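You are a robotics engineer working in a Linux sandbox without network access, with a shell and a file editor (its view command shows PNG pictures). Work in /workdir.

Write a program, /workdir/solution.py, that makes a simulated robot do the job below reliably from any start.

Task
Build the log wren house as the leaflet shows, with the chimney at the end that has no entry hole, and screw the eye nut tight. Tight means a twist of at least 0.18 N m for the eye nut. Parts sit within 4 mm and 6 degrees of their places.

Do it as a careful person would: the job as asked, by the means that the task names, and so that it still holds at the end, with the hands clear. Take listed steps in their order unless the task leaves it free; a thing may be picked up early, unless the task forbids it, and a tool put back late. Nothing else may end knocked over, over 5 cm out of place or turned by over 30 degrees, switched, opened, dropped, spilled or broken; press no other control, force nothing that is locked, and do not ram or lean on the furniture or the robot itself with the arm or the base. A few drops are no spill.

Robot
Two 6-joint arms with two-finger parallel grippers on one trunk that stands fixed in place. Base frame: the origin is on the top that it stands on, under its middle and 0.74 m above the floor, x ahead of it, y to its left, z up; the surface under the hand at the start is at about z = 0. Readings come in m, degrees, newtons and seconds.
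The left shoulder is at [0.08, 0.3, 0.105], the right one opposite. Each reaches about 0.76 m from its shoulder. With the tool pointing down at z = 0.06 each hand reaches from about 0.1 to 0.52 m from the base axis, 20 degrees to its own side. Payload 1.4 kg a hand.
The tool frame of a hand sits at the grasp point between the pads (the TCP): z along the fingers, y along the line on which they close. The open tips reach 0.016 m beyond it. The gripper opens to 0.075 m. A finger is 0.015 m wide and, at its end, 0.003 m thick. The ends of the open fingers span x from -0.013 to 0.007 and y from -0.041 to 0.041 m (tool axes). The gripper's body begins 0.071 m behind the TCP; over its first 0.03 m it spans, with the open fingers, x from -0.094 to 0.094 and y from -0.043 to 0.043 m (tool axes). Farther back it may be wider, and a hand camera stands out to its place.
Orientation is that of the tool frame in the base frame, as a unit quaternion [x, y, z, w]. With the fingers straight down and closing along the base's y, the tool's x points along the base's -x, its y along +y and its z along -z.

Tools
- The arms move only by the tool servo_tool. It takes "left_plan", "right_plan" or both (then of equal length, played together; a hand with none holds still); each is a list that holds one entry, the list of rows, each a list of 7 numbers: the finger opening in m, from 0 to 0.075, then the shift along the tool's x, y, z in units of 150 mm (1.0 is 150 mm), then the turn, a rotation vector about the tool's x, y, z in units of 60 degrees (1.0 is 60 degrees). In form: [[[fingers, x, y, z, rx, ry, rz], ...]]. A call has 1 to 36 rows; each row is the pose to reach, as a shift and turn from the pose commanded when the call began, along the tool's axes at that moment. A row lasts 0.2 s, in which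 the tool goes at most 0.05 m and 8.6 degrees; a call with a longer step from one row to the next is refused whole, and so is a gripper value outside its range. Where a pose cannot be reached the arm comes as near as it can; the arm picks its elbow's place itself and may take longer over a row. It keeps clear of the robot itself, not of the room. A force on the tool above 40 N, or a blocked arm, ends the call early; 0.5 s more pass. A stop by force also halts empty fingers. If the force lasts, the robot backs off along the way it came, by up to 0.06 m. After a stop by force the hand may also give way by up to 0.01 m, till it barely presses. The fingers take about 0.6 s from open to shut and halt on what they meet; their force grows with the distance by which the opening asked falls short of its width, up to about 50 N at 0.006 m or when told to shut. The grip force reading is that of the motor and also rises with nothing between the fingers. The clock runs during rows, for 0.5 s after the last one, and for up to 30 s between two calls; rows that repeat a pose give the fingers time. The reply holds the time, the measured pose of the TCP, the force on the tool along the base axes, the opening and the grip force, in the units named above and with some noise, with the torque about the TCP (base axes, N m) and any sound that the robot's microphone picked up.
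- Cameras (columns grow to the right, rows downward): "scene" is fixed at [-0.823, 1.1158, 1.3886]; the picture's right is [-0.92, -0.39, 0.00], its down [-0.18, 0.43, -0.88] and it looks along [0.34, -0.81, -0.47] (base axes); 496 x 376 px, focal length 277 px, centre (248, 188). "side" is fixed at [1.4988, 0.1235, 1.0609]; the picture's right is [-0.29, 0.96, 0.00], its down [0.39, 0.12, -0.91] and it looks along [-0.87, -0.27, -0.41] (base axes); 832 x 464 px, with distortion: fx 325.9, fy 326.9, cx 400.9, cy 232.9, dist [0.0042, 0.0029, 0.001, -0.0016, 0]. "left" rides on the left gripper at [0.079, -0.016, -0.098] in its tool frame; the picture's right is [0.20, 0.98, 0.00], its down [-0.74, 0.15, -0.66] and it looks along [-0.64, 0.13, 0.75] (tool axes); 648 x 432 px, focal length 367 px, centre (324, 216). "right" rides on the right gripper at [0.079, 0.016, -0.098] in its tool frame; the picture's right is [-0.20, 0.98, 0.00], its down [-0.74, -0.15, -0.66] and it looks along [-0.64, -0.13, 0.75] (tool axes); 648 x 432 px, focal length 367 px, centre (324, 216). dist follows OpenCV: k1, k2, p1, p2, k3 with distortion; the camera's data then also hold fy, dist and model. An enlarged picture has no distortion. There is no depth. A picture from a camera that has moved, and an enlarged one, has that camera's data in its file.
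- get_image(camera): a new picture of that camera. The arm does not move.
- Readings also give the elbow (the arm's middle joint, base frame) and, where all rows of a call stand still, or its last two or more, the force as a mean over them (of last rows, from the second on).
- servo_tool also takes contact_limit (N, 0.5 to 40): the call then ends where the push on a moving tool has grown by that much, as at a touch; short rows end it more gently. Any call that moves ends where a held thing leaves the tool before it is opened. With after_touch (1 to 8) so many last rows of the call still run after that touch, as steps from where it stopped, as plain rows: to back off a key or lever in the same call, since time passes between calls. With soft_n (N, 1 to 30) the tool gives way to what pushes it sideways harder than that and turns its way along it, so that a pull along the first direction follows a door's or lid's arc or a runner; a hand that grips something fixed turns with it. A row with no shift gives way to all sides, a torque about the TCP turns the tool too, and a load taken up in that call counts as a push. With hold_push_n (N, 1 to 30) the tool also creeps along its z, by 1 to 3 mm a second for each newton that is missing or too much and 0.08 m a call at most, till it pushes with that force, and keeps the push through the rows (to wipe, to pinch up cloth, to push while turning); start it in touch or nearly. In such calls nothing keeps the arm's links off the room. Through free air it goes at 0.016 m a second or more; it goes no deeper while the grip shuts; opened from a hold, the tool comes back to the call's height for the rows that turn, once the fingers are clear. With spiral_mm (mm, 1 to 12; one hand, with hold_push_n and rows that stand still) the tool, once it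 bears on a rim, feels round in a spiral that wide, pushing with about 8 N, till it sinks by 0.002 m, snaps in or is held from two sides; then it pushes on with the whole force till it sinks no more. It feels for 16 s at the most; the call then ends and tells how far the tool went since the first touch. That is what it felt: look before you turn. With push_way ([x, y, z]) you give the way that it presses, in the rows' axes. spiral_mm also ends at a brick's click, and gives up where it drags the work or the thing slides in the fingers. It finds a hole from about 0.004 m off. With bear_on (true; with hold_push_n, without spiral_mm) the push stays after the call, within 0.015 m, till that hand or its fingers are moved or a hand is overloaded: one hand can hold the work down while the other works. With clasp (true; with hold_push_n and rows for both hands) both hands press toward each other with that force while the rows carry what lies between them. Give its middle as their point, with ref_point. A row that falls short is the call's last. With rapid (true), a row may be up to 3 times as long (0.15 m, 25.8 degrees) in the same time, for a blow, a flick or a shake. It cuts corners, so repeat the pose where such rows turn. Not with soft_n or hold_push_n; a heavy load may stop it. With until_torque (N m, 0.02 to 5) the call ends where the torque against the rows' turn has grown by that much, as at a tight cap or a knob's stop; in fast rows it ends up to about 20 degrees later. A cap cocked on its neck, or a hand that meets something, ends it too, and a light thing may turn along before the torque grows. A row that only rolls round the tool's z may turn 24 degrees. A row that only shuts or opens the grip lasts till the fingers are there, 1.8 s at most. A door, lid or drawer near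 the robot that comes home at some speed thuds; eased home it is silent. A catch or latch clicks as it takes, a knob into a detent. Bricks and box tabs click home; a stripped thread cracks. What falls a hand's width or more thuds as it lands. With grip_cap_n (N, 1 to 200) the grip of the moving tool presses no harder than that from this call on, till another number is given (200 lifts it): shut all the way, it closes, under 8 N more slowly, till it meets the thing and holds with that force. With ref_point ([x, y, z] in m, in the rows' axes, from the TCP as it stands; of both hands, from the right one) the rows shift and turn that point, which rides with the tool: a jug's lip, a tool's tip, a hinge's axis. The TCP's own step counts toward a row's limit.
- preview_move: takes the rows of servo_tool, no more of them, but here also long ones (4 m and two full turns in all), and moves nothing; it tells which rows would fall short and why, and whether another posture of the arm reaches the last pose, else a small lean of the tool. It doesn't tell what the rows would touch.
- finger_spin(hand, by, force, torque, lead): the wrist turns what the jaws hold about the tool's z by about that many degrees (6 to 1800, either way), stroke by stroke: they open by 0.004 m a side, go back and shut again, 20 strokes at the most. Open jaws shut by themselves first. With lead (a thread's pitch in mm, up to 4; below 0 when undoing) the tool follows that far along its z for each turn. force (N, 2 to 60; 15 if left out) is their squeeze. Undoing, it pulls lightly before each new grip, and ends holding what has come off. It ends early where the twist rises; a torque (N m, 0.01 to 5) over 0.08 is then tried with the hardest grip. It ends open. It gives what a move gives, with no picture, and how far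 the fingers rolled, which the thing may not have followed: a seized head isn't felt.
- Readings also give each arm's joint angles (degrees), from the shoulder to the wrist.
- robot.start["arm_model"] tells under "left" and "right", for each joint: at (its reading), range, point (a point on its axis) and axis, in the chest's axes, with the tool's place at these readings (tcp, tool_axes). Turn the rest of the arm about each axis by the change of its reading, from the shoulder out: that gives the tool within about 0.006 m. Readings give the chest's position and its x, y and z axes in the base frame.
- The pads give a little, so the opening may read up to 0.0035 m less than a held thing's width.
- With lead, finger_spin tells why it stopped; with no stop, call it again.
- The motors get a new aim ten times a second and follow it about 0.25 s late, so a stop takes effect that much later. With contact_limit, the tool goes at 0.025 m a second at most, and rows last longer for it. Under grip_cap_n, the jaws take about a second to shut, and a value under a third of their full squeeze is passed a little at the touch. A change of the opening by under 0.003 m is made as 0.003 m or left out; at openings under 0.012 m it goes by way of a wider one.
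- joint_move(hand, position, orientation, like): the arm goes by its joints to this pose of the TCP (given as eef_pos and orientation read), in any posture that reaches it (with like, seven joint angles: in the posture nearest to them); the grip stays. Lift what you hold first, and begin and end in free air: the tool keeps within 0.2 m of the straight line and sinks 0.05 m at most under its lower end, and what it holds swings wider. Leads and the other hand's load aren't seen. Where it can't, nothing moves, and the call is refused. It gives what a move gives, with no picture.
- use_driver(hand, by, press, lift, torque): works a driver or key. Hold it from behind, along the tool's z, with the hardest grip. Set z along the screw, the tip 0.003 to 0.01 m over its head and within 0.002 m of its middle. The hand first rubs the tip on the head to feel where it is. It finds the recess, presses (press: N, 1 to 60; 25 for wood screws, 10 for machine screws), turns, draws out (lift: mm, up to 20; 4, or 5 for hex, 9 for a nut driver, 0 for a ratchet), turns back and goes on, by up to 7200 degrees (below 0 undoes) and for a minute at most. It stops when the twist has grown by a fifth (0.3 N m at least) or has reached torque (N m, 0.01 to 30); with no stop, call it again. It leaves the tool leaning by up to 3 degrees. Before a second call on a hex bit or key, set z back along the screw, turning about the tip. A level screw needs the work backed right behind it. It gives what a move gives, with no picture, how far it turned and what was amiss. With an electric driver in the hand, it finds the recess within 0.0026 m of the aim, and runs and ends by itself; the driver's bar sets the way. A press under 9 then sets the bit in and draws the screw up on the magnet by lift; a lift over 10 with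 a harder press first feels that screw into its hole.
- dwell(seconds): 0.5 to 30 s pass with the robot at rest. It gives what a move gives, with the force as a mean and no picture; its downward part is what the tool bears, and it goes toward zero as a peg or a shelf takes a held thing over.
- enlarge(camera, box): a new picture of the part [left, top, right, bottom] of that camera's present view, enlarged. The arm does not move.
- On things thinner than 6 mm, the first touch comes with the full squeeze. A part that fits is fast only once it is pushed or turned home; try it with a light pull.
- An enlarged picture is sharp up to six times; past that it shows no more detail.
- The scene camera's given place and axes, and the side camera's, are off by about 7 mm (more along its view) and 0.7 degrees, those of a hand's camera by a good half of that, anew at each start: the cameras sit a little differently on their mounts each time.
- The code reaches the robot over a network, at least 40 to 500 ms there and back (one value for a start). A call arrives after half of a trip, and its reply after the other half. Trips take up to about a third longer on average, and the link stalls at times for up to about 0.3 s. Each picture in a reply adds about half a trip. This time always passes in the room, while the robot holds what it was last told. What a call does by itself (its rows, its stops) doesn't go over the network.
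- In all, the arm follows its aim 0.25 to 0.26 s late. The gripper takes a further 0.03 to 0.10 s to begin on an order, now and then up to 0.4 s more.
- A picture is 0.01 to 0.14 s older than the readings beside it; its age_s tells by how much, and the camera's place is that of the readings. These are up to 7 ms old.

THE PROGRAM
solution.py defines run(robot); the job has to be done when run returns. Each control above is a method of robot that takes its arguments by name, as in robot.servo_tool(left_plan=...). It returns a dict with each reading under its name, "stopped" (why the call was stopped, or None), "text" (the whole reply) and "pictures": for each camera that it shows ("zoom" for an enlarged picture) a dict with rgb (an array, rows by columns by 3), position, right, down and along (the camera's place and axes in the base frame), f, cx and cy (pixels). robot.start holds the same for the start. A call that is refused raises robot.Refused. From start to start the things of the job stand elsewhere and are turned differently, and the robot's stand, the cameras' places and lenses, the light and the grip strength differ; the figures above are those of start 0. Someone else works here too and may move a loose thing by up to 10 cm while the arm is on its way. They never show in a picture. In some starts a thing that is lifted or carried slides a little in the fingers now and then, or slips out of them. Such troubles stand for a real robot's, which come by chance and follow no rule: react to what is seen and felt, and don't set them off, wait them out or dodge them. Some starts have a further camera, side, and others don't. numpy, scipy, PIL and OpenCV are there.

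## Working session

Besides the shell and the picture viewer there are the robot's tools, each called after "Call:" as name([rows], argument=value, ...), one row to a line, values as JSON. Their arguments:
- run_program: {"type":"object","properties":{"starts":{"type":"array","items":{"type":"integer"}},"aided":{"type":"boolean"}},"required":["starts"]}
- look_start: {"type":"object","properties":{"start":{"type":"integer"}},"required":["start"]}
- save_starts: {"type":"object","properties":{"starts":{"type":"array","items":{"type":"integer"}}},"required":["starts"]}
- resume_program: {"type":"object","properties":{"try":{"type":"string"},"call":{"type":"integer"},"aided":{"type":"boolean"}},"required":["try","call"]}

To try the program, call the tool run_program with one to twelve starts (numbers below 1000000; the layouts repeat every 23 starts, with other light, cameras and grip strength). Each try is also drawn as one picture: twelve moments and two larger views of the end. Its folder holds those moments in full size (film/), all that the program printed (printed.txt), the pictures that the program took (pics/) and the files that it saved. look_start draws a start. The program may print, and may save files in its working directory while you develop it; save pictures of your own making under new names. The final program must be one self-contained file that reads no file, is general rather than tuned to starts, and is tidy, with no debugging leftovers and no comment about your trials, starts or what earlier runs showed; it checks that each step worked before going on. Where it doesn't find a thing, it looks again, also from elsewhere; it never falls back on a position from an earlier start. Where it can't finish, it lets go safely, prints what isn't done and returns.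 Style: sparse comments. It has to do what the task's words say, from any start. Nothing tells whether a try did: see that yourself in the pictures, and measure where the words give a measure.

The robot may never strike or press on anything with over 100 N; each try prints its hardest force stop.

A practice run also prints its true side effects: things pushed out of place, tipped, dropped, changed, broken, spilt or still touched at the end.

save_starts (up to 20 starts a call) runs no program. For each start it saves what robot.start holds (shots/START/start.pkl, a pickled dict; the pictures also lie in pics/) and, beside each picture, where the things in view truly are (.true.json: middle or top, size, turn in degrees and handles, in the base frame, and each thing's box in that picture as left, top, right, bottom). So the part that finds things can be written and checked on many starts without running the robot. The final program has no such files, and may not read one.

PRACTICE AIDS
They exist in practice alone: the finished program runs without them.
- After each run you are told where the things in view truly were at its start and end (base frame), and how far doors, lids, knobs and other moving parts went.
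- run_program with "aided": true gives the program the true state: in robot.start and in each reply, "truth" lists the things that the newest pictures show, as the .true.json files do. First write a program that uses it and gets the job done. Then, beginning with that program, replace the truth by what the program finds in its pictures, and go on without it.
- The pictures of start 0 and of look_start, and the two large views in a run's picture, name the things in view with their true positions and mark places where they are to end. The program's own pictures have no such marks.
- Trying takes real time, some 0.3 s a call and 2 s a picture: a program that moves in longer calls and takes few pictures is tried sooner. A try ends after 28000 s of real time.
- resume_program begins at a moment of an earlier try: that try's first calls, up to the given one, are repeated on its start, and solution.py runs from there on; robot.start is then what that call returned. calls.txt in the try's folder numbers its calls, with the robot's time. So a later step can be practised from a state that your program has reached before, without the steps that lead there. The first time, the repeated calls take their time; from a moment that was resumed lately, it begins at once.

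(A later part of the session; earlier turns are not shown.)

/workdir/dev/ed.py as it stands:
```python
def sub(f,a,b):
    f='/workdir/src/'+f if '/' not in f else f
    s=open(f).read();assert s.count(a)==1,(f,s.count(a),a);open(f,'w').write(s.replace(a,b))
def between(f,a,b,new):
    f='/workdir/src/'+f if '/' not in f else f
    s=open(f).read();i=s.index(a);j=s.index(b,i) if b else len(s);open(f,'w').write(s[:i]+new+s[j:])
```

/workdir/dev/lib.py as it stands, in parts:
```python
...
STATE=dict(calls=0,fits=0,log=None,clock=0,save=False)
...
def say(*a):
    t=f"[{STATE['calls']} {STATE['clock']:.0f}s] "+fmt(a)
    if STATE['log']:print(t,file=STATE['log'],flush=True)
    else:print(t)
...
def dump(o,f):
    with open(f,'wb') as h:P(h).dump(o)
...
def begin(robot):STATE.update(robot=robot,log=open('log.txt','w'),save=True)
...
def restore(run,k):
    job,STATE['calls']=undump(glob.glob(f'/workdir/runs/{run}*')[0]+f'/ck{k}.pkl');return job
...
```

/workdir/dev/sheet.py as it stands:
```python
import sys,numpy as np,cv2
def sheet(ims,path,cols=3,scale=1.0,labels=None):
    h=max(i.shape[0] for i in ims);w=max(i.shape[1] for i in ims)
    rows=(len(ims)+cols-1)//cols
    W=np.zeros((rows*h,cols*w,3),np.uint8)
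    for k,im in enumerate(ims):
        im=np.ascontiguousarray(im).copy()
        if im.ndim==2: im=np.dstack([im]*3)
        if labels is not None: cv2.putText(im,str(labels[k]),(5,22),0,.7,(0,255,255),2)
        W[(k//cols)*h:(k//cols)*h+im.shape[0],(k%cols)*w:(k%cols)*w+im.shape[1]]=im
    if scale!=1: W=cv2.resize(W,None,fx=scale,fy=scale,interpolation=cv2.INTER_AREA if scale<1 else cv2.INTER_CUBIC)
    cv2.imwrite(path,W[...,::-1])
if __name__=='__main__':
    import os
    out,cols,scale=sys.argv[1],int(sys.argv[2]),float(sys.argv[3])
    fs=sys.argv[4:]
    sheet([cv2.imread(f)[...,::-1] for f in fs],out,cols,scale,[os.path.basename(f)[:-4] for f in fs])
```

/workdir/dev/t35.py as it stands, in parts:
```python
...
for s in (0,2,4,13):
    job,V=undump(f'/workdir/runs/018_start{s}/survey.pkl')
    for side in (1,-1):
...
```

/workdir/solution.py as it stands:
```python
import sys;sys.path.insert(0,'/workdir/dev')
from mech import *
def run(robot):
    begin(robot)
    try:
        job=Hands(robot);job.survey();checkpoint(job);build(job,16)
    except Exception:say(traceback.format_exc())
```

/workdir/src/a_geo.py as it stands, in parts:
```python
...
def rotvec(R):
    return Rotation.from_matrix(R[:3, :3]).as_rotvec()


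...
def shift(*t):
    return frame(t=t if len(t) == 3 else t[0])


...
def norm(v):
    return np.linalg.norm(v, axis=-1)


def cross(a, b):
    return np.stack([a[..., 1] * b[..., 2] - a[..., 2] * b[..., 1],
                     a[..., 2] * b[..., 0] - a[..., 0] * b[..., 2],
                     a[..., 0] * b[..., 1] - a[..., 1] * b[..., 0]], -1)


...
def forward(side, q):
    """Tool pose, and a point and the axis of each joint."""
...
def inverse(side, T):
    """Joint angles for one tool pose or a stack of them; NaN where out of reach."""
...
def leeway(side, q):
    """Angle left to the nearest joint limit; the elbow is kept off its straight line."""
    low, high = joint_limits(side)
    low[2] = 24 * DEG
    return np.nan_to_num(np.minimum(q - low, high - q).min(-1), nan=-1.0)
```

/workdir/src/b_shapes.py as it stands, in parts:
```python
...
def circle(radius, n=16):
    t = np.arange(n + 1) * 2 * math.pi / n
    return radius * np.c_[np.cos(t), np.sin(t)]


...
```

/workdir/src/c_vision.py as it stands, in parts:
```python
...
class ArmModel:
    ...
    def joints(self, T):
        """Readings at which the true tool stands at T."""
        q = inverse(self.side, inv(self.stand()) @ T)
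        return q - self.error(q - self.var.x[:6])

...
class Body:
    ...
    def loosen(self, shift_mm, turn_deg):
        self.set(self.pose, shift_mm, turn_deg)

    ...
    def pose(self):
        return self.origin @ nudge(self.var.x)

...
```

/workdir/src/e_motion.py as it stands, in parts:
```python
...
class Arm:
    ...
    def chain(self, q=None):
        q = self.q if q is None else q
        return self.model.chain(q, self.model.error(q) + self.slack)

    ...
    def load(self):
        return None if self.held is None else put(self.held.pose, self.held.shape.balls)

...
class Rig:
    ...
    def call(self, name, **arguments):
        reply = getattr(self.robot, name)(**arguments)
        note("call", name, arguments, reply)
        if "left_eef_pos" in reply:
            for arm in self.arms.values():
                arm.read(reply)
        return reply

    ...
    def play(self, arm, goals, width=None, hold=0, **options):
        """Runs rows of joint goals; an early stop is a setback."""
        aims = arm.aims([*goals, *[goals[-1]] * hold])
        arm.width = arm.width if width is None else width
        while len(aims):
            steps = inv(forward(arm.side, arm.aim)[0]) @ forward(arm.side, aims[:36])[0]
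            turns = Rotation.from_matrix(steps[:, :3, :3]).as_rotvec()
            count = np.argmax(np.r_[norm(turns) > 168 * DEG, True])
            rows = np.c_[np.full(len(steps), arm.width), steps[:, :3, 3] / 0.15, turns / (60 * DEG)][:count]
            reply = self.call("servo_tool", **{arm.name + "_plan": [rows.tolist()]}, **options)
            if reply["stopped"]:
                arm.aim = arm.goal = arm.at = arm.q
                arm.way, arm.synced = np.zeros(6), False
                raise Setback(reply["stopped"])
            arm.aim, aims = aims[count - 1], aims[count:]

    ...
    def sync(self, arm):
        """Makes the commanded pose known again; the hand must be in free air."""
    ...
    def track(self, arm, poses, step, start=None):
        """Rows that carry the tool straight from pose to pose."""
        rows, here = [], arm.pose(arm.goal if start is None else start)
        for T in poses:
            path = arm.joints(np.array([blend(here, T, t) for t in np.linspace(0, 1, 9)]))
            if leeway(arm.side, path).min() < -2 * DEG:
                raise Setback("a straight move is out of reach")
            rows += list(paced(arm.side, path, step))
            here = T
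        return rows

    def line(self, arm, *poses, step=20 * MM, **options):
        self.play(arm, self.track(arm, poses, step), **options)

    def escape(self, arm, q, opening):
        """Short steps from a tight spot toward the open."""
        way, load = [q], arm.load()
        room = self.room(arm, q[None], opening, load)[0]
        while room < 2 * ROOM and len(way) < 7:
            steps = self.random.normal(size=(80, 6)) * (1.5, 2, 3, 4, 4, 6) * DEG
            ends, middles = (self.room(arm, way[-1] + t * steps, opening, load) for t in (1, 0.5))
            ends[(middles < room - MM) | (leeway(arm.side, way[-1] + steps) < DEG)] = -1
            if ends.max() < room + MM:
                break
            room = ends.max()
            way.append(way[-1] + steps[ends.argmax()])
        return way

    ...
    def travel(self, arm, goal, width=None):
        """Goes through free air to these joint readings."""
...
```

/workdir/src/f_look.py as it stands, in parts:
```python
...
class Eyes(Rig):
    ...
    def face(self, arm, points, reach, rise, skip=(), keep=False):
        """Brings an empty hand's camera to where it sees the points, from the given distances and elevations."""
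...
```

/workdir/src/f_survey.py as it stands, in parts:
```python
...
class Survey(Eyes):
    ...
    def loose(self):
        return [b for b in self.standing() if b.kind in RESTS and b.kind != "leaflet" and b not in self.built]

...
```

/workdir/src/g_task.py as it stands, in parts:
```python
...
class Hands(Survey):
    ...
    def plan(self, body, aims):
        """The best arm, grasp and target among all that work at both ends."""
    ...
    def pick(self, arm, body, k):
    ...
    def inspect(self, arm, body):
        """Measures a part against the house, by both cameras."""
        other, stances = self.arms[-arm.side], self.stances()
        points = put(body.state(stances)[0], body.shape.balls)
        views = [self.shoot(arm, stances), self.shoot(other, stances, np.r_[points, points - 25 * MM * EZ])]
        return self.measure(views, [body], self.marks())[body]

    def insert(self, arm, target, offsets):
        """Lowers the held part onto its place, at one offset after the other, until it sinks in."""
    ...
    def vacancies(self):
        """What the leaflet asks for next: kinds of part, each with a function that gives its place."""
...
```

```bash
cd /workdir; for r in 012 013 014 015; do echo == $r; cat runs/${r}*/solution.py | cut -c1-220 | head -32; done; grep "peck\|PLACED" runs/016*/log.txt | cut -c1-130 | head -30
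```

```text
== 012
import sys;sys.path.insert(0,'/workdir/dev')
from mech import *
def run(robot):
    begin(robot);job=setup(robot);arm=job.arms[1];rng=np.random.default_rng(0);D=[]
    q0=arm.q.copy();T0=forward(1,q0)[0]
    def pre(q):
        Q=np.linspace(q0,q,37)[1:];S=inv(T0)@forward(1,Q)[0];v=Rotation.from_matrix(S[:,:3,:3]).as_rotvec()
        if norm(v).max()>170*DEG:return
        rows=np.c_[np.full(36,.04),S[:,:3,3]/.15,v/DEG/60]
        try:r=robot.preview_move(left_plan=[rows.tolist()])
        except robot.Refused as e:say('ref',str(e)[:200]);return
        D.append((Q,r['text']))
        if len(D)<4:say(list(r.keys()),r['text'])
    for box in (((.02,.18),(.17,.42),(.03,.2)),((-.02,.16),(-.08,.17),(.02,.2)),((.25,.5),(-.32,-.1),(.05,.3))):
        n=len(D)
        while len(D)<n+(90 if box[0][0]<.2 else 50):
            T=frame(rot(np.r_[rng.normal(size=2)*.4,0])@about(2,rng.uniform(-3.2,3.2))@DOWN,[rng.uniform(*b) for b in box]);q=inverse(1,T)
            if leeway(1,q)>2*DEG:pre(q)
    pickle.dump((D,job.arms[-1].q),open('pre.pkl','wb'))
== 013
import sys;sys.path.insert(0,'/workdir/dev')
from mech import *
def run(robot):
    begin(robot);job=setup(robot);arm=job.arms[1];rng=np.random.default_rng(0);D=[]
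    q0=arm.q.copy();T0=forward(1,q0)[0]
    while len(D)<500:
        q=np.array([rng.uniform(-70,10),rng.uniform(-50,10),108,rng.uniform(25,87),rng.normal()*18,rng.uniform(-116,116)])*DEG
        Q=np.r_[np.linspace(q0,q,6)[1:],np.linspace(q,q+np.eye(6)[2]*52*DEG,32)[1:]]
        T=forward(1,Q)[0]
        S=inv(T0)@T;v=Rotation.from_matrix(S[:,:3,:3]).as_rotvec()
        if norm(v).max()>175*DEG:continue
        w=rng.choice([.037,.075])
        rows=np.c_[np.full(36,w),S[:,:3,3]/.15,v/DEG/60]
        try:r=robot.preview_move(left_plan=[rows.tolist()])
        except robot.Refused as e:say('ref',str(e)[:200]);continue
        D.append((Q,w,r['text']))
    pickle.dump(D,open('pre.pkl','wb'))
== 014
import sys;sys.path.insert(0,'/workdir/dev')
from mech import *
def run(robot):
    begin(robot);job=setup(robot);arm=job.arms[1];rng=np.random.default_rng(0);D={}
    arm.dead0=arm.dead.copy()
    def raw(Q,hold=0):
        d=arm.dead;arm.dead=d*0;arm.droop*=0;job.play(arm,list(Q),hold=hold);arm.dead=d
    amp=np.array([.15,.35,.3,.7,.8,.8])*DEG
    for it in range(10):
        T=flat(rng.uniform(.27,.39),rng.uniform(-.03,.09),rng.choice([0,-1.57])+rng.normal()*.05,.25)@frame(DOWN)@turn(EX*rng.normal()*.1)
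        q=arm.model.joints(T);job.travel(arm,arm.model.joints(shift(0,0,.02)@T))
        def err(name,T=T):
            e=(arm.pose()[:3,3]-T[:3,3])*1e3;D.setdefault(name,[]).append(np.r_[e,(arm.q-arm.joints(T))/DEG])
        def up(h=8):job.line(arm,shift(0,0,h*MM)@T,step=8*MM)
        arm.droop*=0
        job.line(arm,T,step=4*MM,hold=1);err('long')
        for k in range(2):
            up();job.line(arm,T,step=3*MM,hold=1);err('plain')
        for name,hp,n,a in(('d1',1,10,2),('d2',2,7,1.3),('d1b',1,14,1.4),('d3',3,6,1.2)):
            up();raw([arm.joints(shift(0,0,z*MM)@T) for z in(5,2)]+[q+amp*a*(1-k/n)*(-1)**k*(1,1,-1,1,1,1) for k in range(n) for _ in range(hp)]+[q]);err(name)
            Td=shift(0,0,-3*MM)@T
            if name=='d2':job.line(arm,Td,step=2*MM,hold=1);err('after',Td)
        up();raw(list(np.linspace(arm.goal,q,12)),1);err('slowraw')
    for k,v in D.items():v=np.array(v);say(k,'mean',v.mean(0),'sd',v.std(0))
    pickle.dump(D,open('D.pkl','wb'))
== 015
import sys;sys.path.insert(0,'/workdir/dev')
from mech import *
def run(robot):
    begin(robot);job=setup(robot);arm=job.arms[1];rng=np.random.default_rng(0);D={}
    arm.dead0=arm.dead.copy()
    def raw(Q,hold=0):
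        d=arm.dead;arm.dead=d*0;arm.droop*=0;job.play(arm,list(Q),hold=hold);arm.dead=d
    amp=np.array([.15,.35,.3,.7,.8,.8])*DEG
    for it in range(10):
        T=flat(rng.uniform(.36,.46),rng.uniform(.15,.25),rng.choice([0.6,-1.])+rng.normal()*.05,.09)@frame(DOWN)@turn(EX*rng.normal()*.1)
        q=arm.model.joints(T);job.travel(arm,arm.model.joints(shift(0,0,.02)@T))
        def err(name,T=T):
            e=(arm.pose()[:3,3]-T[:3,3])*1e3;D.setdefault(name,[]).append(np.r_[e,(arm.q-arm.joints(T))/DEG])
        def up(h=8):job.line(arm,shift(0,0,h*MM)@T,step=8*MM)
        arm.droop*=0
        job.line(arm,T,step=4*MM,hold=1);err('long')
        for k in range(2):
            up();job.line(arm,T,step=3*MM,hold=1);err('plain')
        for name,hp,n,a in(('d1',1,10,2),('d2',2,7,1.3),('d1b',1,14,1.4),('d3',3,6,1.2)):
            up();raw([arm.joints(shift(0,0,z*MM)@T) for z in(5,2)]+[q+amp*a*(1-k/n)*(-1)**k*(1,1,-1,1,1,1) for k in range(n) for _ in range(hp)]+[q]);err(name)
            Td=shift(0,0,-3*MM)@T
            if name=='d2':job.line(arm,Td,step=2*MM,hold=1);err('after',Td)
        up();raw(list(np.linspace(arm.goal,q,12)),1);err('slowraw')
    for k,v in D.items():v=np.array(v);say(k,'mean',v.mean(0),'sd',v.std(0))
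    pickle.dump(D,open('D.pkl','wb'))
```

```bash
cd /workdir; cat > solution.py <<'E'
import sys;sys.path.insert(0,'/workdir/dev')
from mech import *
def main(robot):
    job=restore('018_start0',62);rng=np.random.default_rng(0);D=[]
    b=min(job.loose(),key=lambda b:norm(b.pose[:2,3]-(.314+.065,.177)))
    c,arm,k,aim=job.plan(b,[a for _,a in job.vacancies()]);job.pick(arm,b,k)
    target=aim();job.go(arm,shift(0,0,.026)@target@inv(b.pose))
    job.face(job.arms[-arm.side],put(arm.pose()@b.pose,b.shape.balls),(0.22,0.32),(12,40),skip=[b],keep=True)
    def err():
        E=inv(target)@arm.pose()@b.pose;return np.r_[E[:3,3]*1e3,rotvec(E)/DEG]
    def tool(z,o):return target@shift(*o,z*MM)@inv(b.pose)
    for it in range(36):
        b.loosen([2,1,1],[.5,2,1]);job.inspect(arm,b);target=aim()
        o=rng.uniform(-1,1,2)*2*MM*(it>3)
        job.line(arm,tool(7,o),step=4*MM,hold=1);e0=err();j0=(arm.q-arm.goal)/DEG
        job.line(arm,tool(-2,o),step=3*MM,hold=1);e1=err()
        say('TRIAL',o*1e3,e0,j0,'->',e1,STATE['reply']['left_ft_force']);e2=None
        if e1[2]>1.5 and it%2:
            t=STATE['clock'];r=job.call('servo_tool',**{arm.name+'_plan':[[[0.]*7]*2]},hold_push_n=8,spiral_mm=4);e2=err();say('SPIRAL',e2,r['clock']-t)
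            r=job.call('servo_tool',**{arm.name+'_plan':[[[0,0,0,-z/150,0,0,0] for z in(5,12,20,28,28)]]})
            arm.aim=arm.goal=arm.at=arm.joints(tool(26,(0,0)));arm.way*=0;job.sync(arm)
        job.line(arm,shift(0,0,.012)@arm.pose(),tool(22,(0,0)),step=8*MM,hold=1)
        D.append((o,e0,j0,e1,e2,job.base.pose))
    pickle.dump(D,open('D.pkl','wb'))
def run(robot):
    begin(robot)
    try:main(robot)
    except Exception:say(traceback.format_exc())
E
```

```text
(no output)
```

Call:
resume_program(try="018_start0", call=62)

```text
start 0: the program ran to its end; ended at 201 s after 34 calls; force stops 0; side effects: wh log4 is still touched; picture: runs/019_start0/film.png
truly, at the start (base frame, m): notched log middle [0.189, 0.142, 0.011], turned -93.0 degrees; notched log middle [0.239, 0.179, 0.011], turned -84.0 degrees; notched log middle [0.314, 0.175, 0.011], turned -80.0 degrees; notched log middle [0.379, 0.177, 0.011], turned -89.0 degrees; notched log middle [0.04, -0.159, 0.011], turned 167.0 degrees; notched log middle [0.425, 0.161, 0.011], turned -89.0 degrees; notched log middle [0.561, 0.18, 0.011], turned -112.0 degrees; notched log middle [0.287, -0.218, 0.011], turned -91.0 degrees; notched log middle [0.481, -0.257, 0.011], turned -84.0 degrees; notched log middle [0.33, -0.219, 0.011], turned -91.0 degrees; notched log middle [0.381, -0.23, 0.011], turned -87.0 degrees; notched log middle [0.43, -0.223, 0.011], turned -90.0 degrees; entry gable middle [0.476, 0.365, 0.035], turned 8.0 degrees; plain gable middle [0.523, -0.056, 0.035], turned 87.0 degrees; roof board middle [0.282, 0.341, 0.011], turned -90.0 degrees; roof board middle [0.274, -0.387, 0.011], turned -85.0 degrees
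truly, at the end (base frame, m): notched log middle [0.189, 0.142, 0.011], turned -93.0 degrees; notched log middle [0.239, 0.179, 0.011], turned -84.0 degrees; notched log middle [0.282, -0.024, 0.028], turned -90.0 degrees; notched log middle [0.39, -0.022, 0.033], turned -90.0 degrees; notched log middle [0.04, -0.159, 0.011], turned 167.0 degrees; notched log middle [0.425, 0.161, 0.011], turned -89.0 degrees; notched log middle [0.561, 0.18, 0.011], turned -112.0 degrees; notched log middle [0.287, -0.218, 0.011], turned -91.0 degrees; notched log middle [0.481, -0.257, 0.011], turned -84.0 degrees; notched log middle [0.33, -0.219, 0.011], turned -91.0 degrees; notched log middle [0.381, -0.23, 0.011], turned -87.0 degrees; notched log middle [0.43, -0.223, 0.011], turned -90.0 degrees; entry gable middle [0.476, 0.365, 0.035], turned 8.0 degrees; plain gable middle [0.523, -0.056, 0.035], turned 87.0 degrees; roof board middle [0.282, 0.341, 0.011], turned -90.0 degrees; roof board middle [0.274, -0.387, 0.011], turned -85.0 degrees
```

```bash
cd /workdir; grep -v " fit " runs/019*/log.txt | cut -c1-250 | sed 's/  */ /g'; grep " fit " runs/019*/log.txt | cut -c1-100 | sed -n 3,16p
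```

```text
[68 164s] grip log 20.20 [ 0.75 0.33 -0.13]
[76 175s] TRIAL [ 0. -0.] [ 0.84 1.37 6.53 0.22 -0.28 0.2 ] [-0.05 -0.01 0.16 0.19 0.02 -0.25] -> [-0.14 0.79 3.64 0.13 0.22 0.07] [4.2, -4.6, 10.5]
[81 182s] TRIAL [-0. -0.] [-0.54 -0.19 7.81 -0.11 -0.22 -0.11] [-0.11 0.43 -0.96 0.61 0.24 -0.01] -> [-0.49 0.48 0.91 -0.05 -0.33 -0.15] [3.3, -3.6, 4.5]
[86 188s] TRIAL [0. 0.] [ 0.31 1.42 6.94 0.3 -0.3 -0.36] [-0.11 0.23 -0.37 0.56 -0.02 0.25] -> [ 0.83 1.94 4.14 0.02 -0.12 -0.38] [3.5, -5.0, 11.2]
[91 194s] TRIAL [0. 0.] [ 0.09 0.28 7.46 -0.11 0.13 -0.1 ] [-0.02 -0.49 0.8 -0.5 -0. 0.08] -> [-0.81 0.07 1.23 -0.16 0.09 -0.1 ] [4.4, -6.3, 7.4]
[96 201s] TRIAL [0.17 1.74] [-0.33 0.93 6.08 0.01 -0.03 -0.16] [ 0.01 0.44 -0.61 0.19 0.02 0.18] -> [ 0.17 0.41 3.77 -0.67 0.15 -0.17] [3.4, -4.1, 10.6]
[96 201s] Traceback (most recent call last):
 File "solution.py", line 27, in run
 try:main(robot)
 ~~~~^^^^^^^
 File "solution.py", line 22, in main
 job.line(arm,shift(0,0,.012)@arm.pose(),tool(22,(0,0)),step=8*MM,hold=1)
 ~~~~~~~~^^^^^^^^^^^^^^^^^^^^^^^^^^^^^^^^^^^^^^^^^^^^^^^^^^^^^^^^^^^^^^^^
 File "/workdir/src/e_motion.py", line 178, in line
 self.play(arm, self.track(arm, poses, step), **options)
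 ~~~~~~~~~~^^^^^^^^^^^^^^^^^^
 File "/workdir/src/e_motion.py", line 172, in track
 raise Setback("a straight move is out of reach")
lib.Setback: a straight move is out of reach

[74 171s]  fit log 0.73 d=[0.53 0.2  0.76] [-0.36 -0.4   0.27] | marks 0.75 [ 0.05 -0.03 -0.04 -0.07
[79 177s]  fit log 0.76 d=[0.24 0.05 0.3 ] [-0.34  0.03  0.11] | marks 0.76 [ 0.   -0.04 -0.    0.05
[84 184s]  fit log 0.77 d=[-0.12 -0.01  0.01] [-0.29  0.26 -0.02] | marks 0.77 [-0.03 -0.01 -0.02 -0
[89 190s]  fit log 0.71 d=[-0.15  0.2   1.37] [-0.23  1.24 -0.21] | marks 0.76 [-0.1   0.01 -0.01 -0
[94 196s]  fit log 0.78 d=[ 0.09 -0.09 -1.41] [-0.12  0.17  0.3 ] | marks 0.75 [-0.02  0.03 -0.02 -0
```

```bash
cd /workdir; python - <<'E'
import sys;sys.path.insert(0,'dev')
from ed import *
sub('e_motion.py','''            if leeway(arm.side, path).min() < -2 * DEG:''','''            if leeway(arm.side, path).min() < -8 * DEG:''')
sub('e_motion.py','''    def escape(self''','''    def steer(self, arm, point, where):
        """Moves a point of the tool a short way by the three stiff joints; the wrist stays where it has stuck."""
        T, points, axes = arm.chain()
        at = put(T, point)
        step = np.r_[np.linalg.solve(cross(axes[:3], at - points[:3]).T, where - at), 0, 0, 0]
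        arm.way[3:] = 0
        self.play(arm, np.linspace(arm.goal, arm.goal + step, int(norm(where - at) / (2 * MM)) + 2)[1:], hold=1)

    def escape(self''')
E
cat > solution.py <<'E'
import sys;sys.path.insert(0,'/workdir/dev')
from mech import *
def main(robot):
    s=int(os.getcwd().split('start')[1])
    job=restore(f'018_start{s}',{0:62,13:38}[s]);rng=np.random.default_rng(0);D=[]
    b=min(job.loose(),key=lambda b:norm(b.pose[:2,3]-{0:(.379,.177),13:(.334,.206)}[s]))
    c,arm,k,aim=job.plan(b,[a for _,a in job.vacancies()]);job.pick(arm,b,k)
    target=aim();job.go(arm,shift(0,0,.026)@target@inv(b.pose));say(arm.q/DEG)
    job.face(job.arms[-arm.side],put(arm.pose()@b.pose,b.shape.balls),(0.22,0.32),(12,40),skip=[b],keep=True)
    def err():
        E=inv(target)@arm.pose()@b.pose;return np.r_[E[:3,3]*1e3,rotvec(E)/DEG]
    def tool(z,o):return target@shift(*o,z*MM)@inv(b.pose)
    for it in range(28):
        b.loosen([2,1,1],[.3,2,1]);job.inspect(arm,b);target=aim()
        o=rng.uniform(-1,1,2)*1.8*MM*(it>3)
        job.line(arm,tool(8,o),step=4*MM,hold=1);E=[err()]
        for z in (7.5,7.5,7.3,3.5):
            job.steer(arm,b.pose[:3,3],put(target,np.r_[o,z*MM]));E.append(err())
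        job.steer(arm,b.pose[:3,3],put(target,np.r_[E[-1][:2]*MM,-2*MM]));E.append(err())
        say('TRIAL',o*1e3,*[e[:3]-np.r_[o*1e3,0] for e in E[:5]],'->',E[-1]);e2=None
        if E[-1][2]>2 and it%2:
            t=STATE['clock'];r=job.call('servo_tool',**{arm.name+'_plan':[[[0.]*7]*2]},hold_push_n=8,spiral_mm=4);e2=err();say('SPIRAL',e2,r['clock']-t)
            r=job.call('servo_tool',**{arm.name+'_plan':[[[0,0,0,-z/150,0,0,0] for z in(5,12,20,28,28)]]})
            arm.aim=arm.goal=arm.at=arm.joints(tool(26,(0,0)));arm.way*=0;job.sync(arm)
        job.line(arm,shift(0,0,.012)@arm.pose(arm.goal),tool(22,(0,0)),step=8*MM,hold=1)
        D.append((o,E,e2,job.base.pose))
        pickle.dump(D,open('D.pkl','wb'))
def run(robot):
    begin(robot)
    try:main(robot)
    except Exception:say(traceback.format_exc())
E
```

```text
(no output)
```

Call:
resume_program(try="018_start0", call=62)

```text
start 0: the program ran to its end; ended at 286 s after 103 calls; force stops 1, the hardest at 40 N; side effects: wh log4 is still touched; picture: runs/020_start0/film.png
truly, at the start (base frame, m): notched log middle [0.189, 0.142, 0.011], turned -93.0 degrees; notched log middle [0.239, 0.179, 0.011], turned -84.0 degrees; notched log middle [0.314, 0.175, 0.011], turned -80.0 degrees; notched log middle [0.379, 0.177, 0.011], turned -89.0 degrees; notched log middle [0.04, -0.159, 0.011], turned 167.0 degrees; notched log middle [0.425, 0.161, 0.011], turned -89.0 degrees; notched log middle [0.561, 0.18, 0.011], turned -112.0 degrees; notched log middle [0.287, -0.218, 0.011], turned -91.0 degrees; notched log middle [0.481, -0.257, 0.011], turned -84.0 degrees; notched log middle [0.33, -0.219, 0.011], turned -91.0 degrees; notched log middle [0.381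, -0.23, 0.011], turned -87.0 degrees; notched log middle [0.43, -0.223, 0.011], turned -90.0 degrees; entry gable middle [0.476, 0.365, 0.035], turned 8.0 degrees; plain gable middle [0.523, -0.056, 0.035], turned 87.0 degrees; roof board middle [0.282, 0.341, 0.011], turned -90.0 degrees; roof board middle [0.274, -0.387, 0.011], turned -85.0 degrees
truly, at the end (base frame, m): notched log middle [0.189, 0.142, 0.011], turned -93.0 degrees; notched log middle [0.239, 0.179, 0.011], turned -84.0 degrees; notched log middle [0.282, -0.026, 0.028], turned -90.0 degrees; notched log middle [0.392, -0.027, 0.028], turned -90.0 degrees; notched log middle [0.04, -0.159, 0.011], turned 167.0 degrees; notched log middle [0.425, 0.161, 0.011], turned -89.0 degrees; notched log middle [0.561, 0.18, 0.011], turned -112.0 degrees; notched log middle [0.287, -0.218, 0.011], turned -91.0 degrees; notched log middle [0.481, -0.257, 0.011], turned -84.0 degrees; notched log middle [0.33, -0.219, 0.011], turned -91.0 degrees; notched log middle [0.381, -0.23, 0.011], turned -87.0 degrees; notched log middle [0.43, -0.223, 0.011], turned -90.0 degrees; entry gable middle [0.476, 0.365, 0.035], turned 8.0 degrees; plain gable middle [0.523, -0.056, 0.035], turned 87.0 degrees; roof board middle [0.282, 0.341, 0.011], turned -90.0 degrees; roof board middle [0.274, -0.387, 0.011], turned -85.0 degrees
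```

Call:
resume_program(try="018_start13", call=38)

```text
start 13: the program ran to its end; ended at 471 s after 275 calls; force stops 0; side effects: wh log3 is still touched; picture: runs/021_start13/film.png
truly, at the start (base frame, m): notched log middle [0.174, 0.175, 0.011], turned -102.0 degrees; notched log middle [0.283, 0.212, 0.011], turned -93.0 degrees; notched log middle [0.334, 0.206, 0.011], turned -95.0 degrees; notched log middle [0.38, 0.219, 0.011], turned -90.0 degrees; notched log middle [0.106, -0.106, 0.011], turned 111.0 degrees; notched log middle [0.433, 0.249, 0.011], turned 93.0 degrees; notched log middle [0.513, 0.198, 0.011], turned -94.0 degrees; notched log middle [0.213, -0.106, 0.011], turned -83.0 degrees; notched log middle [0.49, -0.205, 0.011], turned -94.0 degrees; notched log middle [0.329, -0.162, 0.011], turned -87.0 degrees; notched log middle [0.382, -0.197, 0.011], turned -95.0 degrees; notched log middle [0.439, -0.182, 0.011], turned -84.0 degrees; entry gable middle [0.632, 0.353, 0.035], turned -41.0 degrees; plain gable middle [0.547, 0.008, 0.035], turned 83.0 degrees; roof board middle [0.239, 0.371, 0.011], turned -89.0 degrees; roof board middle [0.254, -0.337, 0.011], turned -93.0 degrees
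truly, at the end (base frame, m): notched log middle [0.174, 0.175, 0.011], turned -102.0 degrees; notched log middle [0.283, 0.212, 0.011], turned -93.0 degrees; notched log middle [0.279, 0.024, 0.052], turned -89.0 degrees; notched log middle [0.38, 0.219, 0.011], turned -90.0 degrees; notched log middle [0.106, -0.106, 0.011], turned 111.0 degrees; notched log middle [0.433, 0.249, 0.011], turned 93.0 degrees; notched log middle [0.513, 0.198, 0.011], turned -94.0 degrees; notched log middle [0.213, -0.106, 0.011], turned -83.0 degrees; notched log middle [0.49, -0.205, 0.011], turned -94.0 degrees; notched log middle [0.329, -0.162, 0.011], turned -87.0 degrees; notched log middle [0.382, -0.197, 0.011], turned -95.0 degrees; notched log middle [0.439, -0.182, 0.011], turned -84.0 degrees; entry gable middle [0.632, 0.353, 0.035], turned -41.0 degrees; plain gable middle [0.547, 0.008, 0.035], turned 83.0 degrees; roof board middle [0.239, 0.371, 0.011], turned -89.0 degrees; roof board middle [0.254, -0.337, 0.011], turned -93.0 degrees
```

```bash
cd /workdir; for r in 020 021; do grep -v " fit " runs/${r}*/log.txt | cut -d']' -f2- | cut -c1-250 | sed 's/  */ /g; s/\([0-9]\.[0-9]\)[0-9]/\1/g'; done
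```

```text
 grip log 20.0 [0.0 0.6 0.3]
 [-48.5 55.3 36.3 85.8 0.8 42.5]
 TRIAL [ 0. -0.] [0.2 0.9 6.9] [ 0.2 -1.0 8.6] [-0.9 -0.1 8.2] [0.8 0.7 6.7] [ 0.0 -0.0 4.6] -> [-1.5 -1. -0.2 0.5 -0.6 -0.0]
 TRIAL [-0. -0.] [0.4 0.8 5.9] [-0.6 -0.9 9.1 ] [1. 0.5 8.6] [-0.4 -0.4 8.7] [-1.4 -0.4 2.6] -> [-0.3 -0.1 -0.5 0.4 -0.6 -0.0]
 TRIAL [0. 0.] [0.2 1.4 5.8 ] [ 0.6 -0.8 8.8] [-1.1 -1.6 9.6] [ 0.0 -0.0 7.1] [-1.2 0.7 3.1] -> [ 0.2 0.5 -0.8 0.6 -0.7 -0.1]
 TRIAL [0. 0.] [-0.0 1.1 5.7] [-0. 0.8 8.4] [-1.1 -1.8 9.7] [1.3 0.7 5.3] [-1.0 -0.6 5.4] -> [-1.1 -0.2 -0.2 0.6 -0.5 0. ]
 TRIAL [0.1 1.5] [-0.8 0.0 6.2] [1.1 0.0 8.8] [-0.2 0.5 7.8] [-0.3 0.3 7.3] [-1.4 -1.8 4.2] -> [ 0.3 0.7 -0.8 0.5 -0.5 0.0]
 TRIAL [ 1.1 -1.7] [ 0.1 -0.0 6.6] [-0.3 -0.4 7.9] [-0.3 -0.4 7.9] [-0.4 0.8 8.5] [0.6 0.7 5.2] -> [ 1.5 -1.2 2.6 0.6 -0.8 -0.1]
 STOPPED servo_tool stopped in row 2 (left hand): it sank and bears again, or is held from two sides; the commanded pose is now the measured one
 TEXT the left tool went since the first touch: [-0.015, -0.009, -0.057]
 TEXT stopped in row 2 (left hand): it sank and bears again, or is held from two sides; the commanded pose is now the measured one
 SPIRAL [ 0.7 0.0 -0.9 -2.2 1.2 -0.7] 4.9
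 TEXT left hand out of reach, approached as far as the arm can: row 2 (row 2: joint 4 at its end (1 is at the shoulder); short by 0.06 m and 0.0 degrees)
 TRIAL [ 1.2 -1.6] [ 3.3 4.7 11.9] [-0.4 -2.0 11.0] [0.5 0.6 6.7] [ 0.6 -0.1 6.6] [-0.5 0.1 5.4 ] -> [ 0.7 -1.0 3.0 0.6 -0.8 -0.0]
 TRIAL [ 0.8 -1.1] [ 4.5 2.5 13. ] [-0.7 -0.5 8.8] [1.4 1.9 5.1] [0.3 0.2 7.2] [-2.0 -1.1 7.1] -> [-0.0 -0.9 -1.1 0.7 -0.6 -0.0]
 TRIAL [1.3 0.1] [ 4.3 3.0 12.0] [-1.1 -0.5 10.8 ] [2.1 1.8 5.6] [-1.4 -1.8 9.0] [0.4 0.4 3.6] -> [ 1.7 0.1 2.4 0.3 -0.9 0.0]
 TEXT left hand out of reach, approached as far as the arm can: row 8 (row 8: joint 4 at its end (1 is at the shoulder); short by 0.04 m and 0.0 degrees)
 TRIAL [-0.7 -0.2] [ 4.7 3.8 11.0] [-3.9 -2.9 6.8] [0.7 1.1 8.4] [1.6 1.1 6.3] [-0.1 -0.0 4.1] -> [ 0.7 1.1 -1.2 0.0 -0.1 -0.0]
 STOPPED servo_tool stopped in row 3 (left hand): the force on the tool passed its limit at 40 N (the readings are from after the stop); the commanded pose is now the measured one
 TEXT stops so far: 1, the hardest at 40 N
 TEXT stopped in row 3 (left hand): the force on the tool passed its limit at 40 N (the readings are from after the stop); the commanded pose is now the measured one
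 Traceback (most recent call last):
 File "solution.py", line 30, in run
 try:main(robot)
 ~~~~^^^^^^^
 File "solution.py", line 25, in main
 job.line(arm,shift(0,0,.012)@arm.pose(arm.goal),tool(22,(0,0)),step=8*MM,hold=1)
 ~~~~~~~~^^^^^^^^^^^^^^^^^^^^^^^^^^^^^^^^^^^^^^^^^^^^^^^^^^^^^^^^^^^^^^^^^^^^^^^^
 File "/workdir/src/e_motion.py", line 178, in line
 self.play(arm, self.track(arm, poses, step), **options)
 ~~~~~~~~~^^^^^^^^^^^^^^^^^^^^^^^^^^^^^^^^^^^^^^^^^^^^^^
 File "/workdir/src/e_motion.py", line 149, in play
)
lib.Setback: stopped in row 3 (left hand): the force on the tool passed its limit at 40 N (the readings are from after the stop); the commanded pose is now the measured one

 grip log 19.8 [-0.2 -0.1 0.7]
 [-54.0 25.6 87.5 68.3 1.5 37.0]
 TRIAL [ 0. -0.] [ 0.0 -0.1 7.7] [-0.5 0.0 7.1] [-0.4 -0.3 7.4 ] [-0.2 0.2 7.3 ] [1.1 1.0 4.2] -> [ 0.6 1.1 0.1 0.8 -1.0 -0.0]
 TRIAL [-0. -0.] [0.7 0.4 7.5] [0.3 0.9 7.8 ] [0.0 0.8 7.5] [-0.1 -0.1 6.9] [-1.1 -1.0 3.9] -> [-0.5 -1.0 -0.6 0.9 -1.0 0.1]
 TRIAL [0. 0.] [-0.0 0.2 8.8] [ 1.0 -0.0 6.1] [-0.9 -0.1 7.9 ] [0.3 0.5 6.9] [-0.3 0.3 3.8 ] -> [-1.0 -0.5 0.1 0.5 -0.8 0.0]
 TRIAL [0. 0.] [-0.5 0.0 8.6] [1.0 0.5 6.2] [-1.3 -0.5 8.0] [-0. -0.2 7.6] [1.2 0.4 4.2] -> [ 0.6 0.2 -0.0 0.7 -1.0 -0.0]
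 TRIAL [0.1 1.5] [-0.7 -0.0 8.5] [0.4 0.2 7.5] [0.4 0.3 7.4] [ 0.2 -0.2 6.9] [0. 0.4 4.3] -> [ 0.0 2.0 2.8 0.8 -1.2 0.0]
 TRIAL [ 1.1 -1.7] [-0.4 0.2 7.9] [-0.0 0.4 6.9] [0.0 0.4 7.0] [0.0 0.4 7.0] [-0.4 -1.1 5.2] -> [ 0.2 -2.7 3.2 0.6 -0.5 0.1 ]
 TEXT the left tool went since the first touch: [-0.027, -0.022, -0.051]
 SPIRAL [-3.1 2.4 -2.8 0.4 -5.7 0.3 ] 16.8
 TRIAL [ 1.2 -1.6] [ 0.3 -1.1 9.4] [0.6 0.5 7.9 ] [0.3 0.3 7.5] [0.3 0.3 7.5] [ 1.0 -0. 5.7] -> [ 2.0 -1.8 0.9 0.6 -2.2 -0.1]
 TRIAL [ 0.8 -1.1] [-0.5 0.0 8.2] [-0.2 0.4 7.0] [-0.2 0.4 7.0] [0.1 0.0 7.2 ] [ 0.5 -0.0 4.5] -> [-0.0 -1.9 0. 0.5 -0.6 0.0]
 TRIAL [1.3 0.1] [-0.7 -0.0 8.5] [0.5 0.7 7.3] [0.6 0.5 6.8] [ 0.2 -0.4 5.9] [-0.7 -0.7 5.9 ] -> [ 0.0 -0.2 -0.1 0.7 -0.9 0.1]
 TRIAL [-0.7 -0.2] [-0.1 0.3 8.3 ] [-0.4 0.2 6.4] [0.0 0.8 6.4] [ 0.6 -0.4 8.0] [-0.2 -0.0 5.0] -> [-0.7 0.0 0.0 0.8 -1. 0.0]
 TRIAL [-1.7 -1.3] [-0.5 0.5 8.2] [0.3 0.0 6.9] [-0.8 0.4 7.1] [-0.1 -0.2 7.5] [1.7 1.1 2.9] -> [-0.8 -1.1 0.1 0.7 -0.9 0.2]
 TRIAL [0.6 0.5] [-0.8 0.2 7.6] [1.2 0.2 6.6] [-1.9 -0.9 8.2] [1.7 0.8 6.1] [-0.7 -0.1 5.4] -> [-0.0 0.6 -0.0 0.6 -0.9 -0.0]
 TRIAL [ 0.4 -0.4] [-1.3 0. 8.6] [0.7 1.1 7.0] [-0.2 -0.5 7.6] [-0.2 -0.5 7.6] [0.9 1.4 4.5] -> [ 1.9 0.2 3.0 0.8 -1.1 0.1]
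 TRIAL [1.7 1.7] [-1.2 0.5 8.3] [-0.0 0.4 7.7] [ 0.4 -0.0 7.2] [ 0.4 -0.2 6.9 ] [-0.1 0.5 4.4] -> [ 1.6 1.8 3.1 0.8 -1.0 0.1]
 TEXT the left tool went since the first touch: [-0.005, -0.002, -0.003]
 SPIRAL [ 1.6 1.2 2.7 0.5 -2.4 0.5] 16.8
 TRIAL [0.6 0.5] [-0.2 -0.2 8.4] [-0.2 0.8 7.5] [0.1 0.4 7.4] [0.2 0.5 7.0] [ 0.3 -0.7 3.6] -> [ 1.1 0.4 -1.0 0.7 -0.9 0.0]
 TRIAL [ 0.6 -0.4 ] [-0.0 -0.2 7.0] [-0.1 -0. 7.5] [-0.2 -0.1 7.7 ] [0.0 0.5 7.3] [-0.2 -0.0 4.4] -> [ 0.9 -0.2 0.1 1. -1.1 0.1]
 TRIAL [-1.3 0.8 ] [-0.2 -0.5 8.9] [0.7 1.1 7.4] [-1.9 -0.8 6.8] [0.4 0.4 5.7] [0.6 1. 4.8] -> [-0.1 1.1 2.2 0.3 -1.1 0.0]
 TRIAL [ 0.0 -0.6] [-1.1 -0.3 8.6] [ 0.4 -0.4 7.3] [ 0.4 -0.4 7.2] [0.3 0.0 7.3] [0.0 0.6 3.4] -> [ 0.2 -0.0 -0.1 0.4 -1.1 -0.1]
 TRIAL [-0.0 1.4 ] [ 0.1 -1.3 9.3] [0.8 1.4 6.6] [-1.1 -0.0 7.3] [0.8 0.7 6.3] [0.1 0.0 5.6 ] -> [-0.6 0.6 -0.3 0.5 -1.1 0.0]
 TRIAL [ 1.5 -0.5] [-0.3 0.6 8.3] [-0.0 0.7 7.0] [-1.7 -0.6 7.2] [ 0.6 -0.1 7.2] [1.4 0.8 5.0] -> [ 3.2 -0.0 3.3 0.7 -1.1 0.3]
 TEXT left hand out of reach, approached as far as the arm can: row 2 (row 2: the arm would meet the robot's body; short by 0.0 m and 0.0 degrees)
 TEXT the left tool went since the first touch: [-0.002, -0.003, -0.002]
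 SPIRAL [ 2.1 0.4 2.5 -0.4 -3.6 -0.3] 16.8
 TRIAL [ 0.2 -0.6] [-0.2 0.1 7.5] [-1.3 -0.3 7.5] [-0.1 -0.3 7.2] [-0.1 -0.4 7.2] [2.1 1.9 4.5] -> [ 3.1 0.5 2.2 0.6 -1.6 0.0]
 TRIAL [ 0.3 -0.5] [-0.1 -0.4 8.5] [-0.6 0.3 7.3] [-0.1 0.5 7.1 ] [1.3 0.3 6.5] [-0.2 -0.7 4.3] -> [ 0.3 -1.0 -1.0 0.6 -0.9 0.1]
 TRIAL [-0.3 1.4 ] [-0.5 -0.0 8.2] [-0.1 -0.1 6.9] [-0.2 -0.0 7. ] [ 0.1 -0.2 7.2] [-0.6 -0.6 4.6] -> [-0.4 0.7 -0.3 0.4 -0.8 0.0]
 TRIAL [-0.9 0.4] [-0.4 0.2 8.3] [-1.0 -0.6 7.1] [1.1 0.7 6.8] [0.0 0.1 7.3] [-0.4 -0.4 4.6] -> [-0.3 0.1 0.0 0.6 -1.2 0.1]
 TRIAL [-1.5 1.2] [-0.8 -0.9 8.3] [0.5 0.4 7.5] [-0.1 -0.1 7.2] [-0.3 -0.1 7.0] [0.6 0.4 4.9] -> [-1.0 1.8 -0.3 0.6 -1.0 0.0]
 TRIAL [ 1.0 -0.9] [-1.3 0.0 8.7] [0.7 1.4 6.8] [-0.5 -1.4 7.9] [1.6 0.7 6.1] [-0.2 -0.6 4.4 ] -> [ 0.7 -1.0 3.0 0.5 -0.7 0.0]
 TEXT left hand out of reach, approached as far as the arm can: row 2 (row 2: the arm would meet the robot's body; short by 0.0 m and 0.0 degrees)
 TEXT the left tool went since the first touch: [0.024, 0.013, 0.0]
 SPIRAL [ 0.7 -3.4 1.4 1.2 -3.9 0.4] 16.7
 TEXT left hand out of reach, approached as far as the arm can: row 2 (row 2: the arm would meet the other arm; short by 0.0 m and 0.0 degrees)
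 TRIAL [ 1.3 -1.5] [-0.0 -0.4 8.3] [ 0.8 -0.0 7.6] [-1.1 -0.9 7.4] [0.6 1.3 5.8] [0.6 0.8 4.7] -> [ 1.1 -1.9 -0.6 0.5 -1.3 0.1]
 TRIAL [-0.5 -1.2] [0.0 0.1 7.7 ] [-0.6 0.7 6.8] [1.6 0.4 6.4 ] [-2.7 -2.0 8.6] [0.5 0.8 4.3] -> [ 0.8 -0.0 1.9 0.5 -0.7 0.2]
```

```bash
cd /workdir; cat > solution.py <<'E'
import sys;sys.path.insert(0,'/workdir/dev')
from mech import *
def main(robot):
    s=int(os.getcwd().split('start')[1])
    job=restore(f'018_start{s}',38);arm=job.arms[1];D=[]
    job.travel(arm,np.array([-30,22,87,68,1.5,37.])*DEG);q0=arm.goal.copy();arm.dead=arm.dead*0;arm.droop*=0
    def to(q,n=1,hold=0):
        job.play(arm,np.linspace(arm.goal,q,n+1)[1:],hold=hold);D.append((arm.aim.copy(),arm.q.copy()))
    u=np.array([.04,.04,.04,.1,.1,.1])*DEG
    for k in [*range(0,14),*range(14,-14,-1),*range(-14,15)]:to(q0+k*u)
    for k in [14,14,14,*range(14,-14,-4),*range(-14,15,4),*range(14,-14,-7),*range(-14,15,7)]:to(q0+k*u)
    pickle.dump(D,open('D.pkl','wb'))
def run(robot):
    begin(robot)
    try:main(robot)
    except Exception:say(traceback.format_exc())
E
cat > dev/plot.py <<'E'
import numpy as np,cv2
def plot(series,w=520,h=300,title=''):
    im=np.full((h,w,3),255,np.uint8);X=np.concatenate([s[0] for s in series]);Y=np.concatenate([s[1] for s in series])
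    x0,x1,y0,y1=X.min(),X.max()+1e-9,Y.min(),Y.max()+1e-9
    f=lambda x,y:(int(40+(x-x0)/(x1-x0)*(w-50)),int(h-20-(y-y0)/(y1-y0)*(h-40)))
    if y0<0<y1:cv2.line(im,f(x0,0),f(x1,0),(200,200,200))
    for (x,y),c in zip(series,[(0,0,220),(220,0,0),(0,150,0),(150,0,150),(0,150,150),(90,90,90)]*9):
        P=[f(a,b) for a,b in zip(x,y)]
        for a,b in zip(P,P[1:]):cv2.line(im,a,b,c,1,cv2.LINE_AA)
        for a in P:cv2.circle(im,a,2,c,-1)
    for t,p in((f'{y1:.2f}',(0,22)),(f'{y0:.2f}',(0,h-20)),(f'{x0:.2f}',(40,h-4)),(f'{x1:.2f}',(w-50,h-4)),(title,(w//2,12))):cv2.putText(im,t,p,0,.4,(0,0,0),1,cv2.LINE_AA)
    return im
E
```

```text
(no output)
```

Call:
resume_program(try="018_start13", call=38)

```text
start 13: the program ran to its end; ended at 163 s after 100 calls; force stops 0; side effects: none; picture: runs/022_start13/film.png
truly, at the start (base frame, m): notched log middle [0.174, 0.175, 0.011], turned -102.0 degrees; notched log middle [0.283, 0.212, 0.011], turned -93.0 degrees; notched log middle [0.334, 0.206, 0.011], turned -95.0 degrees; notched log middle [0.38, 0.219, 0.011], turned -90.0 degrees; notched log middle [0.106, -0.106, 0.011], turned 111.0 degrees; notched log middle [0.433, 0.249, 0.011], turned 93.0 degrees; notched log middle [0.513, 0.198, 0.011], turned -94.0 degrees; notched log middle [0.213, -0.106, 0.011], turned -83.0 degrees; notched log middle [0.49, -0.205, 0.011], turned -94.0 degrees; notched log middle [0.329, -0.162, 0.011], turned -87.0 degrees; notched log middle [0.382, -0.197, 0.011], turned -95.0 degrees; notched log middle [0.439, -0.182, 0.011], turned -84.0 degrees; entry gable middle [0.632, 0.353, 0.035], turned -41.0 degrees; plain gable middle [0.547, 0.008, 0.035], turned 83.0 degrees; roof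 board middle [0.239, 0.371, 0.011], turned -89.0 degrees; roof board middle [0.254, -0.337, 0.011], turned -93.0 degrees
truly, at the end (base frame, m): notched log middle [0.174, 0.175, 0.011], turned -102.0 degrees; notched log middle [0.283, 0.212, 0.011], turned -93.0 degrees; notched log middle [0.334, 0.206, 0.011], turned -95.0 degrees; notched log middle [0.38, 0.219, 0.011], turned -90.0 degrees; notched log middle [0.106, -0.106, 0.011], turned 111.0 degrees; notched log middle [0.433, 0.249, 0.011], turned 93.0 degrees; notched log middle [0.513, 0.198, 0.011], turned -94.0 degrees; notched log middle [0.213, -0.106, 0.011], turned -83.0 degrees; notched log middle [0.49, -0.205, 0.011], turned -94.0 degrees; notched log middle [0.329, -0.162, 0.011], turned -87.0 degrees; notched log middle [0.382, -0.197, 0.011], turned -95.0 degrees; notched log middle [0.439, -0.182, 0.011], turned -84.0 degrees; entry gable middle [0.632, 0.353, 0.035], turned -41.0 degrees; plain gable middle [0.547, 0.008, 0.035], turned 83.0 degrees; roof board middle [0.239, 0.371, 0.011], turned -89.0 degrees; roof board middle [0.254, -0.337, 0.011], turned -93.0 degrees
```

```bash
cd /workdir/dev; cat ../runs/022*/log.txt; cat > t36.py <<'E'
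from lib import *
from plot import plot
D=np.array(pickle.load(open(glob.glob('/workdir/runs/022*/D.pkl')[0],'rb')))/DEG;D-=D[0,0];t=np.arange(len(D))
sheet([plot([(t,D[:,0,j]),(t,D[:,1,j]),(t,D[:,0,j]-D[:,1,j])],800,330,f'j{j+1}') for j in range(6)],'/workdir/v/a.png',2,1)
E
python t36.py
```

```text
(no output)
```

View /workdir/v/a.png

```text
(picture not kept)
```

```bash
cd /workdir; cat > solution.py <<'E'
import sys;sys.path.insert(0,'/workdir/dev')
from mech import *
def main(robot):
    s=int(os.getcwd().split('start')[1])
    job=restore(f'018_start{s}',38);arm=job.arms[1];D={}
    job.travel(arm,np.array([-30,22,87,68,1.5,37.])*DEG);q0=arm.goal.copy();arm.dead=arm.dead*0;arm.droop*=0
    T0=forward(1,q0)[0];job.sync(arm)
    def rec(n,T):D.setdefault(n,[]).append(np.r_[(forward(1,arm.q)[0]-T)[:3,3]*1e3,(arm.q-inverse(1,T))/DEG])
    def rows(Z,**k):job.play(arm,[inverse(1,shift(0,0,z*MM)@T0) for z in Z],**k)
    def jm(z):arm.aim=arm.goal=inverse(1,shift(0,0,z*MM)@T0);job.sync(arm)
    for it in range(14):rows([.001*(it%2)]);rec('tiny1',T0)
    for it in range(14):rows([.05*(it%2)]);rec('0.05',T0)
    for it in range(14):rows([.02*k for k in range(6)][::1 if it%2 else -1]);rec('tiny6',T0)
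    for it in range(14):rows([6]);rows([0]);rec('one',T0)
    for it in range(14):rows([6]);rows([5,4,3,2,1,0]);rec('six',T0)
    for it in range(14):rows([6]);rows([0],contact_limit=30);rec('cl',T0)
    for it in range(14):jm(6);jm(0);rec('jm',T0)
    for it in range(8):rows([0]);rec('same',T0)
    for k,v in D.items():v=np.array(v);say(k,'mean',v.mean(0),'sd',v.std(0))
    pickle.dump(D,open('D.pkl','wb'))
def run(robot):
    begin(robot)
    try:main(robot)
    except Exception:say(traceback.format_exc())
E
```

```text
(no output)
```

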